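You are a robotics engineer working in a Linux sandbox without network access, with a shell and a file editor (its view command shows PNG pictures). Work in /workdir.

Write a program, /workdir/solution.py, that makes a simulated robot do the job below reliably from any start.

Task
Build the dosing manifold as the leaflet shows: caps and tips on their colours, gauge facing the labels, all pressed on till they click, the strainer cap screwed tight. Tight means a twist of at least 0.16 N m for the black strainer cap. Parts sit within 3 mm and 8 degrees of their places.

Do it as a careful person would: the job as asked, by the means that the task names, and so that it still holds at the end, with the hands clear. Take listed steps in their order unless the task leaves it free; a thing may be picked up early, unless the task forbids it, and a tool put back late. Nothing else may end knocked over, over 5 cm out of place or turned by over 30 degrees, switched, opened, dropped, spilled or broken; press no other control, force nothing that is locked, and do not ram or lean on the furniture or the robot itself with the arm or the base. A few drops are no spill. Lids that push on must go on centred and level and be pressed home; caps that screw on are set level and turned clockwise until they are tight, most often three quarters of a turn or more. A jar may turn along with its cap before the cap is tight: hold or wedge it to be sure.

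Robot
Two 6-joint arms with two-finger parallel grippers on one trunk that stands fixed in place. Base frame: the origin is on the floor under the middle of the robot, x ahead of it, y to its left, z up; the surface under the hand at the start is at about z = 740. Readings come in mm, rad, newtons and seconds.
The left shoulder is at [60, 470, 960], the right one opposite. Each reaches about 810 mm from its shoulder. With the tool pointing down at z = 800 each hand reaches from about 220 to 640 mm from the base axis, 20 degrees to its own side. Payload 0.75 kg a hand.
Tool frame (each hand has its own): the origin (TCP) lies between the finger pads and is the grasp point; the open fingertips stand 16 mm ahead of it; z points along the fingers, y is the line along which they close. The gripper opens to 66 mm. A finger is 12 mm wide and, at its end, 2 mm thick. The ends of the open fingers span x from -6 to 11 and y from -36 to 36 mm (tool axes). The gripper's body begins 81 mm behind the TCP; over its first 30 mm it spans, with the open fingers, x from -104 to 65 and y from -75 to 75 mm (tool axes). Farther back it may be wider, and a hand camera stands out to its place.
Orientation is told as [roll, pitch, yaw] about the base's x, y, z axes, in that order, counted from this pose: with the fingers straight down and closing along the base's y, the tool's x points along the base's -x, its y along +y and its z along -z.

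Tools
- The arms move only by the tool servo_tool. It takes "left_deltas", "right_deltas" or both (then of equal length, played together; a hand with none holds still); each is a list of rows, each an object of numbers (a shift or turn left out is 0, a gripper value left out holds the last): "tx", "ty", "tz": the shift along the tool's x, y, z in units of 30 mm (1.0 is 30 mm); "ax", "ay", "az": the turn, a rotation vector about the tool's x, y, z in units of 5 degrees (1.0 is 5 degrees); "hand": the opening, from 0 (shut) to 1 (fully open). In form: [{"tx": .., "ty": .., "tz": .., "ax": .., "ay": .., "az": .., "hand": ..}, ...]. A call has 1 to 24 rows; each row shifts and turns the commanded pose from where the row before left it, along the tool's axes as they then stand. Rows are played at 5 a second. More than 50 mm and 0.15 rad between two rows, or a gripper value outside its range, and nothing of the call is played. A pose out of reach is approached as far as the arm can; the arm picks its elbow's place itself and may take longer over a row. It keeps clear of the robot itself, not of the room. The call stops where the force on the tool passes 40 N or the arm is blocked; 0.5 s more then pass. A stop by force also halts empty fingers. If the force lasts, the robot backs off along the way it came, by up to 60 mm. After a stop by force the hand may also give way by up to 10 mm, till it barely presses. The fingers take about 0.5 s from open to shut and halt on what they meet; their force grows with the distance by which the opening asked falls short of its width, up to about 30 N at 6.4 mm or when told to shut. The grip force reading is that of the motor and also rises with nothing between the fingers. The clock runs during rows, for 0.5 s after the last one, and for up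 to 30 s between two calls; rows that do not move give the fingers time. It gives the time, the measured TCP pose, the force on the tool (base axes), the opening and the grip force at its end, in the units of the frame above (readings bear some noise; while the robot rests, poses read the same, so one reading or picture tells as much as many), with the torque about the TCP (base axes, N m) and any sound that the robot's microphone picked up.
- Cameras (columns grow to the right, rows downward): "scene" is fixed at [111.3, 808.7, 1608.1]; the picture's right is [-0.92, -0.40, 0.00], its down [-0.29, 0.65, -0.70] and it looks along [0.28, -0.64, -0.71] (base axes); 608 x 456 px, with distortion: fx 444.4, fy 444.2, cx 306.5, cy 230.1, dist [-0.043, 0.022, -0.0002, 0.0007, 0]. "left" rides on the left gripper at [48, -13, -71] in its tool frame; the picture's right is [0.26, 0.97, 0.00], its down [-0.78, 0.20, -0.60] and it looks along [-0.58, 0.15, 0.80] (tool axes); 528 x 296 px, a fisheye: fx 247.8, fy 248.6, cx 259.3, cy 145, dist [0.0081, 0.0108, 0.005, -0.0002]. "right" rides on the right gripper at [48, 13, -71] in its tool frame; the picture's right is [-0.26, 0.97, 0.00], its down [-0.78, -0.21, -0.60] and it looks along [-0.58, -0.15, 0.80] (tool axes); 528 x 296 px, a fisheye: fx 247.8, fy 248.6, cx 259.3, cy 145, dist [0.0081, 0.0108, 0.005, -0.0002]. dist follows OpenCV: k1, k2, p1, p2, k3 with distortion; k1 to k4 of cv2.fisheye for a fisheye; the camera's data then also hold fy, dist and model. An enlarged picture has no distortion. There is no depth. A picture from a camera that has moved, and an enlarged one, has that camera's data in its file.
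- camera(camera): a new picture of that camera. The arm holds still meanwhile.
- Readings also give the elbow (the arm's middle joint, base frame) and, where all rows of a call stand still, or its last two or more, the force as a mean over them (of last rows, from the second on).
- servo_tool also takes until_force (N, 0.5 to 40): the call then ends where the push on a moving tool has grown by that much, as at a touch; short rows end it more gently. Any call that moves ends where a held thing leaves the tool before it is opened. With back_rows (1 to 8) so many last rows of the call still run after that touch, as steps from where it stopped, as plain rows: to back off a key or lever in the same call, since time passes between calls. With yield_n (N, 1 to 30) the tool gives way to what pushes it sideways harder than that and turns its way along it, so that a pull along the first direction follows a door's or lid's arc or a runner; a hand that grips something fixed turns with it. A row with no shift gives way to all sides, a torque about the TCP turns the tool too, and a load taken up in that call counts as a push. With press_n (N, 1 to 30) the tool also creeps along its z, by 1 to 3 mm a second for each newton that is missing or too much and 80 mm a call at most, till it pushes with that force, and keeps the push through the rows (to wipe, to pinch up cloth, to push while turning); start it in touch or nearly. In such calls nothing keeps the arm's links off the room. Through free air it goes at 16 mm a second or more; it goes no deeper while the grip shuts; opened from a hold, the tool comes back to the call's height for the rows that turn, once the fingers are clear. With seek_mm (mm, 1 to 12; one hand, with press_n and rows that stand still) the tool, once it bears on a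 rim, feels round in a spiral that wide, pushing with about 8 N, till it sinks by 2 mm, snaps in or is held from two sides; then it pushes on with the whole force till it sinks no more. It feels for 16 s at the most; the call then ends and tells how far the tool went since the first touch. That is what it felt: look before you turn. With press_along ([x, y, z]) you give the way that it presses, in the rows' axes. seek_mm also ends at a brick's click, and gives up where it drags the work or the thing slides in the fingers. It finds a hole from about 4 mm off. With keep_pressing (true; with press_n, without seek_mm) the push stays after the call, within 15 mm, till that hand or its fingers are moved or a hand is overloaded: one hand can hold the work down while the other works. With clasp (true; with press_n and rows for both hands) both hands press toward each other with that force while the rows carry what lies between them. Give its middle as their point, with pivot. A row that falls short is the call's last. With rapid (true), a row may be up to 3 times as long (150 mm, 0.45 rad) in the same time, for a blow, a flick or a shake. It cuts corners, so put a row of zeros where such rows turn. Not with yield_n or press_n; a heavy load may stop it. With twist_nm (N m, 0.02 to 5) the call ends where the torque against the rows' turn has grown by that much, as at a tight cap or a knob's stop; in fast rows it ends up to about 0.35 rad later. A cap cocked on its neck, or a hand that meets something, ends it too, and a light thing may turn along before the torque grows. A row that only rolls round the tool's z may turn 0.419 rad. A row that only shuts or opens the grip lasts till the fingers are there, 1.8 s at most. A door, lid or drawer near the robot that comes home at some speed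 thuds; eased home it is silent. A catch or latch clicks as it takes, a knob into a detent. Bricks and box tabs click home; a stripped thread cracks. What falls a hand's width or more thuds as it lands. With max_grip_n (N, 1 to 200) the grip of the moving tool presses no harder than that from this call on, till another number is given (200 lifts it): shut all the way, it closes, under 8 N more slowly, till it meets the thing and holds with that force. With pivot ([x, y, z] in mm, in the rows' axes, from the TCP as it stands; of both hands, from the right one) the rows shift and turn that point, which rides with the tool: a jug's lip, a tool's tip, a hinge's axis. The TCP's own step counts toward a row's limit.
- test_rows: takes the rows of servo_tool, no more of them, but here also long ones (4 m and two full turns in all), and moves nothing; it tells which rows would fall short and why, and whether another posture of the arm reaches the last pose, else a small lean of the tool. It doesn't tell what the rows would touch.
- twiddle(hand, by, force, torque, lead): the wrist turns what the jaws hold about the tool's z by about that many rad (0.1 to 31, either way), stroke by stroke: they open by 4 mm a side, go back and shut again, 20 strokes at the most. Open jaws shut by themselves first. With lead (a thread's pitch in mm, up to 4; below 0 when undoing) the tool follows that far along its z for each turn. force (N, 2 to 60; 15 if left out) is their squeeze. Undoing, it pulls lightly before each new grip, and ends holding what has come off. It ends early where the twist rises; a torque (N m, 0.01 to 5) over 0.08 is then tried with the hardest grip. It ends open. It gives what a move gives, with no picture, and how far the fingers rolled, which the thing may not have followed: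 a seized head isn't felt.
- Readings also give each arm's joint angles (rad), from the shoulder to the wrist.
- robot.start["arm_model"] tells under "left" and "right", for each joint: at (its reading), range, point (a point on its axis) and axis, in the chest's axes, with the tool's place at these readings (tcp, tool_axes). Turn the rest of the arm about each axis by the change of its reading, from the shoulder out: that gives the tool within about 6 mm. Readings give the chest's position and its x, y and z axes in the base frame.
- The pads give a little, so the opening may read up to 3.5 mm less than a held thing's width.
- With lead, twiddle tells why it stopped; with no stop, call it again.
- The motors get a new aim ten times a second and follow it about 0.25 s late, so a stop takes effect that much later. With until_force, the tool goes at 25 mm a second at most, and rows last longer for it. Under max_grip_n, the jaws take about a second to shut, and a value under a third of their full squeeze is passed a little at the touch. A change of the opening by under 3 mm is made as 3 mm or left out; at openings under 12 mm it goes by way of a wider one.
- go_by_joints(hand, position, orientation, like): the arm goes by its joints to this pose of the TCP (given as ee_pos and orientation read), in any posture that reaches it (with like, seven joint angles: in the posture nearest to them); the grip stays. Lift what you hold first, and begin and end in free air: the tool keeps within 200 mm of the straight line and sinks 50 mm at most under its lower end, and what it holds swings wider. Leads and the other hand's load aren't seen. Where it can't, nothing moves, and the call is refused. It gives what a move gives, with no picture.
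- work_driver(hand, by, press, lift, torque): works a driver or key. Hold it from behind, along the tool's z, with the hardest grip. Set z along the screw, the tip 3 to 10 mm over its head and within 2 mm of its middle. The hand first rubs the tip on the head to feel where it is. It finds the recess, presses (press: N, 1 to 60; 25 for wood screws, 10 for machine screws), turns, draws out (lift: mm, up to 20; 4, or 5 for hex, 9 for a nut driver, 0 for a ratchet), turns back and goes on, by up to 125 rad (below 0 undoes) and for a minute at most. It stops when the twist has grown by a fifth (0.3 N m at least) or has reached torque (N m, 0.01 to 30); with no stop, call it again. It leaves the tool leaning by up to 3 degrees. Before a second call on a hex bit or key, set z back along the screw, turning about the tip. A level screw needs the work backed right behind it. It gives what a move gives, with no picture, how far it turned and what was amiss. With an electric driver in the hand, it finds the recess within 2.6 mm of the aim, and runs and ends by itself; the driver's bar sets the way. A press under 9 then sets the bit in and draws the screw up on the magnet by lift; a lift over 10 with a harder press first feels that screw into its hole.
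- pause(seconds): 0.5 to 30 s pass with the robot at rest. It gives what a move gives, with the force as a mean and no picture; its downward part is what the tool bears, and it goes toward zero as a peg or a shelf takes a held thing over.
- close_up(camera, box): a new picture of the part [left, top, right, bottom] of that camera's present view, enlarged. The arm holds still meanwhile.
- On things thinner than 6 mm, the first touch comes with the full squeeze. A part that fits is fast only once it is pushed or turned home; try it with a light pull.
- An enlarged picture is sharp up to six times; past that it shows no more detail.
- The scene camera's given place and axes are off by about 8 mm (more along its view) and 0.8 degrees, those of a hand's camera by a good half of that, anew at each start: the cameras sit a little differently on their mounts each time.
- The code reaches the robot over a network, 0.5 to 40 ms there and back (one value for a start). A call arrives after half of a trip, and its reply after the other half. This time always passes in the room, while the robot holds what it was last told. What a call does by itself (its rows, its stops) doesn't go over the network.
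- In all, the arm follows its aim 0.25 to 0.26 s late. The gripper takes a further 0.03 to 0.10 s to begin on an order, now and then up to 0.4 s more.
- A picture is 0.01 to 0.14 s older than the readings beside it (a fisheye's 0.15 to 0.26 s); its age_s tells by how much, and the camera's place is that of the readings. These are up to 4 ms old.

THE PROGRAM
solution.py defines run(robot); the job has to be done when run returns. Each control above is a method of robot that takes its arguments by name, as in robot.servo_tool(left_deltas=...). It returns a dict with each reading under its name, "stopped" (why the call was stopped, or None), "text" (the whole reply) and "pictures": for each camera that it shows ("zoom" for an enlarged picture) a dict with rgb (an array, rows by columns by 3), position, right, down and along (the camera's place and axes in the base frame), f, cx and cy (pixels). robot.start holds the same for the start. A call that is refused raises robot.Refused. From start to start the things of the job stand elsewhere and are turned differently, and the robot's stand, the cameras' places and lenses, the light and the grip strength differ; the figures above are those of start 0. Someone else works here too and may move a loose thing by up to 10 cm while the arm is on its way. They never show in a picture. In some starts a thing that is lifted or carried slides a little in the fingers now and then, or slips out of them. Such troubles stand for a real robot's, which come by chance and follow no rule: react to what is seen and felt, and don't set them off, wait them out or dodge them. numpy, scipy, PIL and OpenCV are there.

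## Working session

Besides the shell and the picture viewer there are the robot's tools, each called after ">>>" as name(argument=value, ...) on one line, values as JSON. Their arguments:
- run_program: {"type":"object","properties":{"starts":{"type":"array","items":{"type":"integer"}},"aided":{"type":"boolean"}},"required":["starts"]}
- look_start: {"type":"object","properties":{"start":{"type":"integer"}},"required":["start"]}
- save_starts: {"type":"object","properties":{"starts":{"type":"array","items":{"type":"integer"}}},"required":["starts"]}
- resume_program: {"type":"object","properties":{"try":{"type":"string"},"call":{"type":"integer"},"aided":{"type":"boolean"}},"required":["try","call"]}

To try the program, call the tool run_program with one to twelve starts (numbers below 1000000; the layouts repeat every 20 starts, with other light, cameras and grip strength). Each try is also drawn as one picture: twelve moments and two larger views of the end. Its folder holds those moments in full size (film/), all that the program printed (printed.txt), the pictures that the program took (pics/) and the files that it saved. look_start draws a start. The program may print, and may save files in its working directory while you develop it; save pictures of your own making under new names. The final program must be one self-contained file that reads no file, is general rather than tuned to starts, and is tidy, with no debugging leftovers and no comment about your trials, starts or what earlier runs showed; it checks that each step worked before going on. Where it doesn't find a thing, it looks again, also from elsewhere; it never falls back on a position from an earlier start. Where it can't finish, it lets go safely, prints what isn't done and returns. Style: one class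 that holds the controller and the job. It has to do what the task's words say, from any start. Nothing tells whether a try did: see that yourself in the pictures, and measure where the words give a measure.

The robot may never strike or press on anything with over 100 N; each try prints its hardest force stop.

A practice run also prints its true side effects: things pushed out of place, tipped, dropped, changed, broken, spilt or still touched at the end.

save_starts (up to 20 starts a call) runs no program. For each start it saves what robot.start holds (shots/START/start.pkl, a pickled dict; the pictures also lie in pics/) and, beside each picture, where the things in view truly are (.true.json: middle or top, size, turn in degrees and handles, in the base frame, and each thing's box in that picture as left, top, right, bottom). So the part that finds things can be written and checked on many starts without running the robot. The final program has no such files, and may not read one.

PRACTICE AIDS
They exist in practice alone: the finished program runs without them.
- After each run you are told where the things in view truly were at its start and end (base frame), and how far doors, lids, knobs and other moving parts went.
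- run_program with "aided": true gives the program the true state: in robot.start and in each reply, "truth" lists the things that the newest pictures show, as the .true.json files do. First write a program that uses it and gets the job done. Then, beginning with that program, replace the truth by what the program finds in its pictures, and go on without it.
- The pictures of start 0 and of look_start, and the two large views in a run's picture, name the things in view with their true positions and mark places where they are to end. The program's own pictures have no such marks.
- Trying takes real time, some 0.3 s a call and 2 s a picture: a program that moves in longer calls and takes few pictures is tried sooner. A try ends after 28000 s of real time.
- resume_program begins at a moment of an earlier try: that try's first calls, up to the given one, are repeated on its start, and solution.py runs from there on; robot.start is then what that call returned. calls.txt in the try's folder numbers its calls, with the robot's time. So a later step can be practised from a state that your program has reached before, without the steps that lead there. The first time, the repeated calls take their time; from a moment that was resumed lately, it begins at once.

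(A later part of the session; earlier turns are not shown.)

```bash
cd /workdir; cat dev/p3_models.py
```

```text
# ---------------------------------------------------------------- the kit and the hand
# A part's origin is the middle of its foot. The manifold's is the middle of its top face,
# with the labels toward -x and the water inlet toward +y.

BLOCK_HEIGHT, BOARD = 40., 10.
BLOCK_HALF_SIZE = np.array([46., 140.])
LINES = dict(red=56., yellow=0., blue=-56., green=-112.)
INLET = 112.
INLET_NUT = (0, 152, 16, -8)  # x, y, radius, top
FRONT_ROW, BACK_ROW = -23., 23.
DIAL = frame([0, 0, 48], turn([0, -np.pi / 2, 0]))
CASE_HALF_DEPTH = 8.8
UPRIGHTING = (-48, -42, -36, 48, 54, 60)  # leans of the fingers that suit a part both lying and standing
PINCH, FINGERTIP = np.array([4.3, 0, 11.]), np.array([9.8, 0, 16.])


def shape_of(kind, colour=None):
    """Sizes and edges of a part, and the heights of its foot on the way onto the manifold.

    grip: where it is pinched. clear: the top of what stands at its place. inside: below this
    it is past the rim. seat: where it is home. holder: radius and height of its stand.
    shade: the range of its brightness against that of a picture. rims, walls and top are its edges as
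    it stands; profile, cue and bore (the hole in its foot) serve for any other view, bands for all.
    misses: places where it seemed to be but could not be taken, which count against a sighting.
    """
    tint, teal, brass = TINT.get(colour, DARK), TINT['teal'], TINT['brass']
    shapes = dict(
        insert=dict(
            radius=10.5, height=33, grip=28.5, clear=20, inside=16, seat=2, holder=(12.6, 9), shade=(.45, 9),
            rims=[(8.1, .9, ANY, None), (9.95, 33, LIGHT, None), (2.97, 32.3, None, DARK)],
            walls=[(8.05, 1, 8.05, 17, ANY), (10.5, 18.2, 10.5, 32.3, ANY)], top=(10.5, 32.3, 9.95, 33, ANY),
            profile=[(8, .3), (8, 18), (10.5, 18), (10.5, 32.7)], cue=ANY, bore=3,
            solids=[(7.9, 1, 18.2), (10.5, 18.2, 32.2)]),
        cap=dict(
            radius=17, height=41, grip=25, clear=35, inside=15, seat=0, holder=None, shade=(0, 9),
            rims=[(16.5, 0, tint, None), (16.5, 38.7, ANY, None), (14.7, 41, ANY, None)],
            walls=[(16.87, 0, 16.87, 38.7, tint)], top=(16.6, 38.7, 14.7, 41, tint),
            profile=[(16.7, 0), (16.7, 38.7), (14.7, 41)], cue=tint, bore=12.7, solids=[(16.3, 0, 38.7)]),
        tip=dict(
            radius=7.5, height=26, grip=11.5, clear=16, inside=11.5, seat=4, holder=None, shade=(0, 9),
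            rims=[(7.47, 0, tint, None), (7.47, 16, LIGHT, tint), (5.42, 18, DARK, None), (2.97, 26, LIGHT, tint)],
            walls=[(7.47, 0, 7.47, 16, tint), (5.42, 18.01, 2.97, 26, ANY)], top=None,
            profile=[(7.47, 0), (7.47, 16), (5.42, 18), (2.97, 26)], cue=tint, bore=3.3,
            solids=[(7.47, 0, 16), (5.42, 16, 18), (3.8, 18, 22), (2.97, 22, 26)]),
        strainer=dict(
            radius=9.1, height=32, grip=26.5, clear=16, inside=11.5, seat=0, holder=None, shade=(.2, 1.5),
            rims=[(9.1, .5, teal, None), (9.1, 31.2, -teal, None), (8, 32, LIGHT, None)],
            walls=[(9.05, 4, 9.05, 28, ANY)], top=(9.1, 31.2, 8, 32, ANY),
            profile=[(9.1, .3), (9.1, 31.5)], cue=ANY, bore=7.5, solids=[(9.05, 0, 31.2)]),
        lid=dict(
            radius=18, height=38, grip=26, clear=32, inside=11.5, seat=0, holder=None, shade=(0, .6),
            rims=[(17.42, 0, DARK, None), (17.42, 35.8, ANY, None), (15.55, 38, ANY, None)],
            walls=[(17.6, 0, 17.6, 35.8, DARK)], top=(17.5, 35.8, 15.55, 38, ANY),
            profile=[(17.5, 0), (17.5, 35.8), (15.55, 38)], cue=DARK, bore=13.3, solids=[(17.2, 0, 35.8)]),
        gauge=dict(
            radius=20, height=68, grip=48, clear=16, inside=11.5, seat=4, holder=(13.5, 14), shade=None,
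            rims=[(8.5, 0, brass, None)], walls=[(8.5, 0, 8.5, 25, brass)], top=None,
            profile=[(8.5, 0), (8.5, 25)], cue=ANY, bore=3.3, solids=[(8.5, 0, 28)]))
    bands = dict(insert=[(8.15, 4.5, DARK), (8.15, 6.55, LIGHT), (8.15, 11.6, DARK), (8.15, 13.7, LIGHT)],
                 strainer=[(9.1, 3.9, -teal), (9.1, 14.2, teal), (9.1, 17.5, -teal), (9.1, 27.85, teal)])
    return Record(kind=kind, colour=colour, round=kind != 'gauge', male=kind in ('insert', 'strainer'),
                  grain=.5 if kind in ('cap', 'lid') else .3, lies=(90, -90) if kind == 'gauge' else (90,),
                  bands=bands.get(kind, []), misses=[], **shapes[kind])


def kit():
    """The parts in the leaflet's order, each with its place on the manifold.

    A part is loose, held, set on its fitting or home. It is fast once it has clicked or is tight.
    """
    insert = shape_of('insert')
    rows = [(f'insert for the {line} socket', insert, BACK_ROW, y) for line, y in LINES.items()]
    rows += [(f'{line} cap', shape_of('cap', line), BACK_ROW, y) for line, y in LINES.items()]
    rows += [(f'{line} tip', shape_of('tip', line), FRONT_ROW, y) for line, y in LINES.items()]
    rows += [('strainer', shape_of('strainer'), FRONT_ROW, INLET), ('strainer cap', shape_of('lid'), FRONT_ROW, INLET),
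             ('gauge', shape_of('gauge'), BACK_ROW, INLET)]
    return [Record(name=name, shape=shape, station=np.array([x, y, 0.]), state='loose', fast=False, fallen=False,
                   pose=None, quality=0., last=None) for name, shape, x, y in rows]


def middle(shape, pose):
    return moved(pose, shape.height / 2 * UP)


def resting(shape, heading=0, tilt=0):
    """A part's pose on the ground at the origin, with its top tipped toward a heading (degrees)."""
    rotation = turn(np.radians(heading) * UP) @ turn([0, np.radians(tilt), 0])
    height = abs(rotation[2]) @ [shape.radius if shape.round else CASE_HALF_DEPTH, 0, shape.height / 2]
    return frame(height * UP, rotation) @ frame(-shape.height / 2 * UP)


def ways_to_rest(shape, fallen):
    """A part stands upright. After a fall it may also lie, stand on its head or lean in its stand."""
    rests = [resting(shape, heading) for heading in ([0] if shape.round else range(0, 360, 30))]
    if fallen:
        rests += [resting(shape, heading, tilt) for heading in range(0, 360, 20) for tilt in shape.lies]
        rests += [resting(shape, 0, 180)] * shape.round
        rests += [resting(shape, heading, 20) for heading in range(0, 360, 60) if shape.holder]
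    return rests


def turned_edges(eye, rims, walls):
    return np.vstack([rim(eye, *entry) for entry in rims] + [wall(eye, *entry) for entry in walls])


def part_model(shape, pose, sunk_in=None):
    """Edges of a part in about this pose, less those hidden by a ring (radius, height) that it stands in."""
    rings = [(sunk_in[0], -5, sunk_in[1])] if sunk_in and upright(pose) else []
    solids = [(0, 0, *solid) for solid in shape.solids + rings]

    def edges(eye):
        if upright(pose) and eye[2] > shape.height + 10:
            rows = [turned_edges(eye, shape.rims, shape.walls)] + ([bevel(eye, *shape.top)] if shape.top else [])
        else:
            rows = [silhouette(eye, shape.profile, shape.cue)] + [rim(eye, shape.bore, 0, ANY, ANY)] * int(eye[2] < -10)
        rows = np.vstack(rows + [band(eye, *entry) for entry in shape.bands])
        rows = rows[~hidden(rows[:, :3], eye, solids)]
        if shape.round:
            return rows
        eye = moved(inverse(DIAL), eye)
        dial, face = LIGHT if eye[2] > 15 else None, np.sign(eye[2]) * CASE_HALF_DEPTH
        case = turned_edges(eye, [(17.68, 9.55, dial, dial, 56), (20, face, ANY if face < 0 else None, DARK),
                                  (20, -face, DARK, None)], [(20, -8, 20, 8, DARK)])
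        rows = np.vstack([placed(inverse(DIAL), rows), case])
        return placed(DIAL, rows[~hidden(rows[:, :3], eye, [(0, 0, 19.9, -8.6, 8.6)])])
    return edges


def fit_part(view, pose, shape, sunk_in, shift, tilt, reach=1.2):
    """Fits a part whose place and tilt are known within so many mm and rad."""
    spread = [shift] * 3 + [tilt, tilt, 1e-4 if shape.round else .12]
    return fit([view], pose, part_model(shape, pose, sunk_in), spread, reach, shape.grip * UP, shape.grain)


def fit_mounted(view, seat, shape):
    """The pose and quality of a part that stands on its fitting, however high over its seat."""
    model = part_model(shape, seat, (12.5, shape.clear - shape.seat + 1) if shape.male else None)
    spread = [.4, .4, 3, .02, .02, 1e-4 if shape.round else .2]
    fits = [fit([view], raised(seat, height), model, spread, 1.2, grain=shape.grain)[:2]
            for height in np.arange(0, shape.inside - shape.seat, 2.5)]
    return max(fits, key=lambda entry: entry[1] - .01 * (entry[0][2, 3] - seat[2, 3]))


def part_hulls(shape, pose):
    """Point sets whose convex hulls cover a part."""
    angle = np.linspace(0, 2 * np.pi, 20)
    circle = np.c_[np.cos(angle), np.sin(angle), 0 * angle]
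    drums = [(pose, *solid) for solid in shape.solids] + ([] if shape.round else [(pose @ DIAL, 20, -9, 9)])
    return [moved(at, np.vstack([(radius + .7) * circle + z * UP for z in (bottom - .7, top + 2)]))
            for at, radius, bottom, top in drums]


def has_colour(view, pose, shape):
    """Whether what the camera sees of a part has the part's colour. The gauge has to show its dial or its back."""
    if not shape.round:
        sight = unit(moved(inverse(pose @ DIAL), view.pose[:3, 3]))
        face = moved(pose @ DIAL, grid(8, 4, np.eye(2, 3)) + np.sign(sight[2]) * CASE_HALF_DEPTH * UP)
        pale = np.median(sample(view.rgb, pixels(view, face))) > .5 * np.percentile(view.rgb, 70)
        return abs(sight[2]) > .22 and pale == (sight[2] > 0)
    toward = unit(moved(inverse(pose), view.pose[:3, 3]) * [1, 1, 0])
    radius, bottom, top = max(shape.solids)
    points = [radius * turn(angle * UP) @ toward + z * UP for angle in (-.6, 0, .6)
              for z in np.linspace(bottom, top, 7)[2:-1]]
    if shape.colour:
        points += [.6 * shape.solids[-1][0] * turn(angle * UP) @ toward + shape.height * UP for angle in range(6)]
    rgb = sample(view.rgb, pixels(view, moved(pose, points)))
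    if shape.colour:
        return np.percentile(likeness(rgb, TINT[shape.colour]), 75) > .3
    rgb = np.median(rgb, 0)
    return norm(opponent(rgb)[1:]) < .3 and shape.shade[0] < rgb.mean() / np.percentile(view.rgb, 70) < shape.shade[1]


def best_first(found):
    return sorted(found, key=lambda entry: -entry[0])


def cheapest_first(options):
    return sorted(options, key=lambda entry: entry[0])


def distinct(found, shape):
    """Pairs of quality and pose, best first, without those that repeat a better one."""
    found = best_first(found)
    return [entry for k, entry in enumerate(found)
            if all(norm(middle(shape, entry[1]) - middle(shape, other)) > 1.6 * shape.radius for _, other in found[:k])]


def detect(view, shape, ground, fallen):
    """The parts of a shape that a view shows resting at some height, as pairs of quality and pose."""
    rests = [raised(rest, ground) for rest in ways_to_rest(shape, fallen)]
    swept = [entry for rest in rests for entry in sweep(view, rest, part_model(shape, rest, shape.holder))]
    found = []
    for _, pose in best_first(swept)[:7 + len(rests)]:
        pose, quality, count = fit_part(view, pose, shape, shape.holder, 3, .15 if fallen else .01, 2)
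        edges = part_model(shape, pose, shape.holder)(moved(inverse(pose), view.pose[:3, 3]))
        quality *= min(1, count / len(edges) / .85)
        quality -= .1 * sum(norm(middle(shape, pose) - place) < 25 for place in shape.misses)
        if quality > .6 and has_colour(view, pose, shape):
            found.append((quality, pose))
    return found


def fittings():
    """The sockets, pins and the port on the manifold: x, y, rims, walls, solids."""
    def pin(tint, radius):
        return ([(radius, 0, tint, None), (radius, 3.7, LIGHT, tint), (3.04, 4.1, DARK, None, 16),
                 (1.97, 16.1, LIGHT, ANY, 16)], [(3.04, 5, 3.04, 13, ANY, 5)], [(radius - .1, 0, 3.6), (2.95, 0, 14)])
    brass = TINT['brass']
    rows = [(BACK_ROW, INLET, *pin(brass, 9.18)),
            (FRONT_ROW, INLET, [(12.95, .75, brass, None), (12.3, 16.1, LIGHT, ANY), (9.6, 15.4, None, DARK),
                                (10.27, 16.1, DARK, None)], [(12.95, 1, 12.95, 15, brass)], [(12.9, 0, 15.2)])]
    for colour, y in LINES.items():
        tint = TINT[colour]
        rows += [(FRONT_ROW, y, *pin(tint, 9.3)),
                 (BACK_ROW, y, [(19.5, .17, tint, tint, 56), (12.37, .17, -tint, None), (12.37, 19.3, LIGHT, None),
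                                (8.55, 19.5, DARK, DARK)], [(12.37, 1, 12.37, 18, DARK - tint)], [(12.3, 0, 19.2)])]
    return rows


def manifold_model(mounted=()):
    """Edges of the manifold's fittings, less those hidden by the parts on it."""
    rows = fittings()
    solids = [(x, y, *solid) for x, y, _, _, drums in rows for solid in drums]
    for part in mounted:
        x, y, seat = *part.station[:2], part.shape.seat
        solids += [(x, y, radius + .6, seat + bottom - 1, seat + top + 2) for radius, bottom, top in part.shape.solids]
        solids += [] if part.shape.round else [(x, y, 20, seat + 28, seat + 68)]

    def edges(eye):
        points = np.vstack([placed(frame([x, y, 0]), turned_edges(eye - [x, y, 0], rims, walls))
                            for x, y, rims, walls, _ in rows])
        return points[~hidden(points[:, :3], eye, solids)]
    return edges


def spot_manifold(view, height):
    """A rough pose of the manifold from the pattern of its coloured rings, or None."""
    ground = grid(450, 3, np.eye(2, 3)) + [*view.pose[:2, 3], height]
    size = int(np.sqrt(len(ground)))
    spots = pixels(view, ground).reshape(size, size, 2)
    rgb, seen = sample(view.rgb, spots), in_sight(view, spots)
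    maps = {colour: np.sqrt(np.minimum(cv2.GaussianBlur(likeness(rgb, TINT[colour]) * seen, (0, 0), 3) / .25, 1))
            for colour in LINES}
    best = (.5, None)
    for spin in np.radians(np.arange(0, 360, 4)):
        rotation = turn(spin * UP)
        scores = np.mean([np.roll(maps[colour], np.rint(rotation @ [x, y, 0] / -3).astype(int)[1::-1], (0, 1))
                          for colour, y in LINES.items() for x in (FRONT_ROW, BACK_ROW)], 0)
        if scores.max() > best[0]:
            best = (scores.max(), frame(ground[scores.argmax()], rotation))
    return best[1]


def fit_manifold(views, pose, mounted, focus, rough):
    """The manifold's pose in some views from a guess, or None."""
    model, sight = manifold_model(mounted), unit(pose[:3, 3] - views[0].pose[:3, 3])
    if rough:
        poses = [shifted(pose, depth * sight) @ frame(rotation=turn(spin * UP))
                 for depth in (-20, 0, 20) for spin in (-.1, -.05, 0, .05, .1)]
        pose = search(views[0], poses, model, 50, 2.5)
        pose = fit(views, pose, model, [15, 15, 15, .06, .06, .06], 5)[0]
        pose = fit(views, pose, model, [8, 8, 8, .04, .04, .04], 2.5)[0]
    best = fit(views, pose, model, [4, 4, 4, .012, .012, .012], 1.5, focus)
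    if best[2] < 130 and not rough:
        # So few edges tell little of its distance and tilt: the guess has to count for more.
        held = fit(views, pose, model, [.7, .7, .7, .002, .002, .002], 1.5, focus)
        best = held if held[1] > best[1] - .12 else best
    elif best[1] < .6:
        pose = search(views[0], [shifted(pose, depth * sight) for depth in (-5, 0, 5)], model, 10, 1.2)
        best = max(best, fit(views, pose, model, [4, 4, 4, .015, .015, .015], 1.5, focus), key=lambda f: f[1])
    return best[0] if best[1] > .45 and best[2] > (130 if rough else 12) else None


def finger_model(opening):
    rows = []
    for side in (-1, 1):
        y = side * opening / 2
        rows += [line([0, y, 16], [-16.47, y + side * 4.52, -30], [-1, -3 * side, 0], DARK, 24),
                 line([9.8, y, 16], [0, y, 16], [0, -3 * side, 1], DARK, 8),
                 line([9.64, y + side * 2, 16], [19.12, y + side * 21.7, -30], [1, 0, 0], DARK, 24)[:16]]
    return lambda eye: np.vstack(rows)


def finger_hulls(tool, opening):
    corners = np.array([[0, 0, 16], [9.8, 0, 16], [9.7, 2, 16], [-22, 6, -45], [19, 6, -45], [22, 28, -45],
                        [-22, 28, -45]]) + [0, opening / 2, 0]
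    return [moved(tool, corners * [1, side, 1]) for side in (-1, 1)]


def hand_spheres(opening, camera):
    """Spheres (x, y, z, radius in the tool frame) that outline the hand."""
    rows = []
    for back in np.linspace(0, 1.8, 14):
        for x in np.linspace(-16.5 * back, 9.8 + 9.3 * back, 4):
            rows += [(x, side * (opening / 2 + y), 16 - 46 * back, 0) for side in (-1, 1)
                     for y in (4.5 * back, 2 + 19.7 * back)]
    rows += [(x, y, -91, 10) for x in np.linspace(-94, 25, 5) for y in np.linspace(-65, 65, 5)]
    return np.array(rows + [(*(camera + [7, 0, -9]), 17)])


def ways_to_hold(shape, leans, height=None, contact=PINCH):
    """Pairs of cost and of a part's pose in the tool frame, with a point of the fingers at some height on it."""
    holds = []
    for lean in leans:
        for heading in [0] if shape.round else range(-180, 180, 6):
            axes = leaning(heading, lean)
            if not shape.round:
                closing = unit(np.cross(axes[:, 2], DIAL[:3, 2]) + 1e-3 * axes[:, 1])
                closing *= np.copysign(1, closing @ axes[:, 1])
                axes = Rotation.from_matrix(np.c_[np.cross(closing, axes[:, 2]), closing, axes[:, 2]]).as_matrix()
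            if abs(axes[2, 1]) < .7:
                tool = frame((height or shape.grip) * UP - axes @ contact, axes)
                holds.append((.1 * abs(lean) + .03 * abs(heading), inverse(tool)))
    return cheapest_first(holds)


def ways_to_mount(shape):
    """The holds in which a part is put on. The strainer cap is turned with the whole length of the pads."""
    if shape.kind == 'lid':
        return ways_to_hold(shape, range(0, 10, 3), contact=np.zeros(3))
    return ways_to_hold(shape, range(15, 40, 3))


def ways_to_shift(shape, pose):
    """The holds in which a part is taken to another spot. A wide one may also be pinched near an end."""
    leans = range(12, 64, 3) if upright(pose) else range(-174, 175, 6)
    ends = (shape.height - 6, 12) if shape.kind in ('cap', 'lid') else ()
    return ways_to_hold(shape, leans) + [(cost + 10, hold) for height in ends
                                         for cost, hold in ways_to_hold(shape, leans, height)]
```

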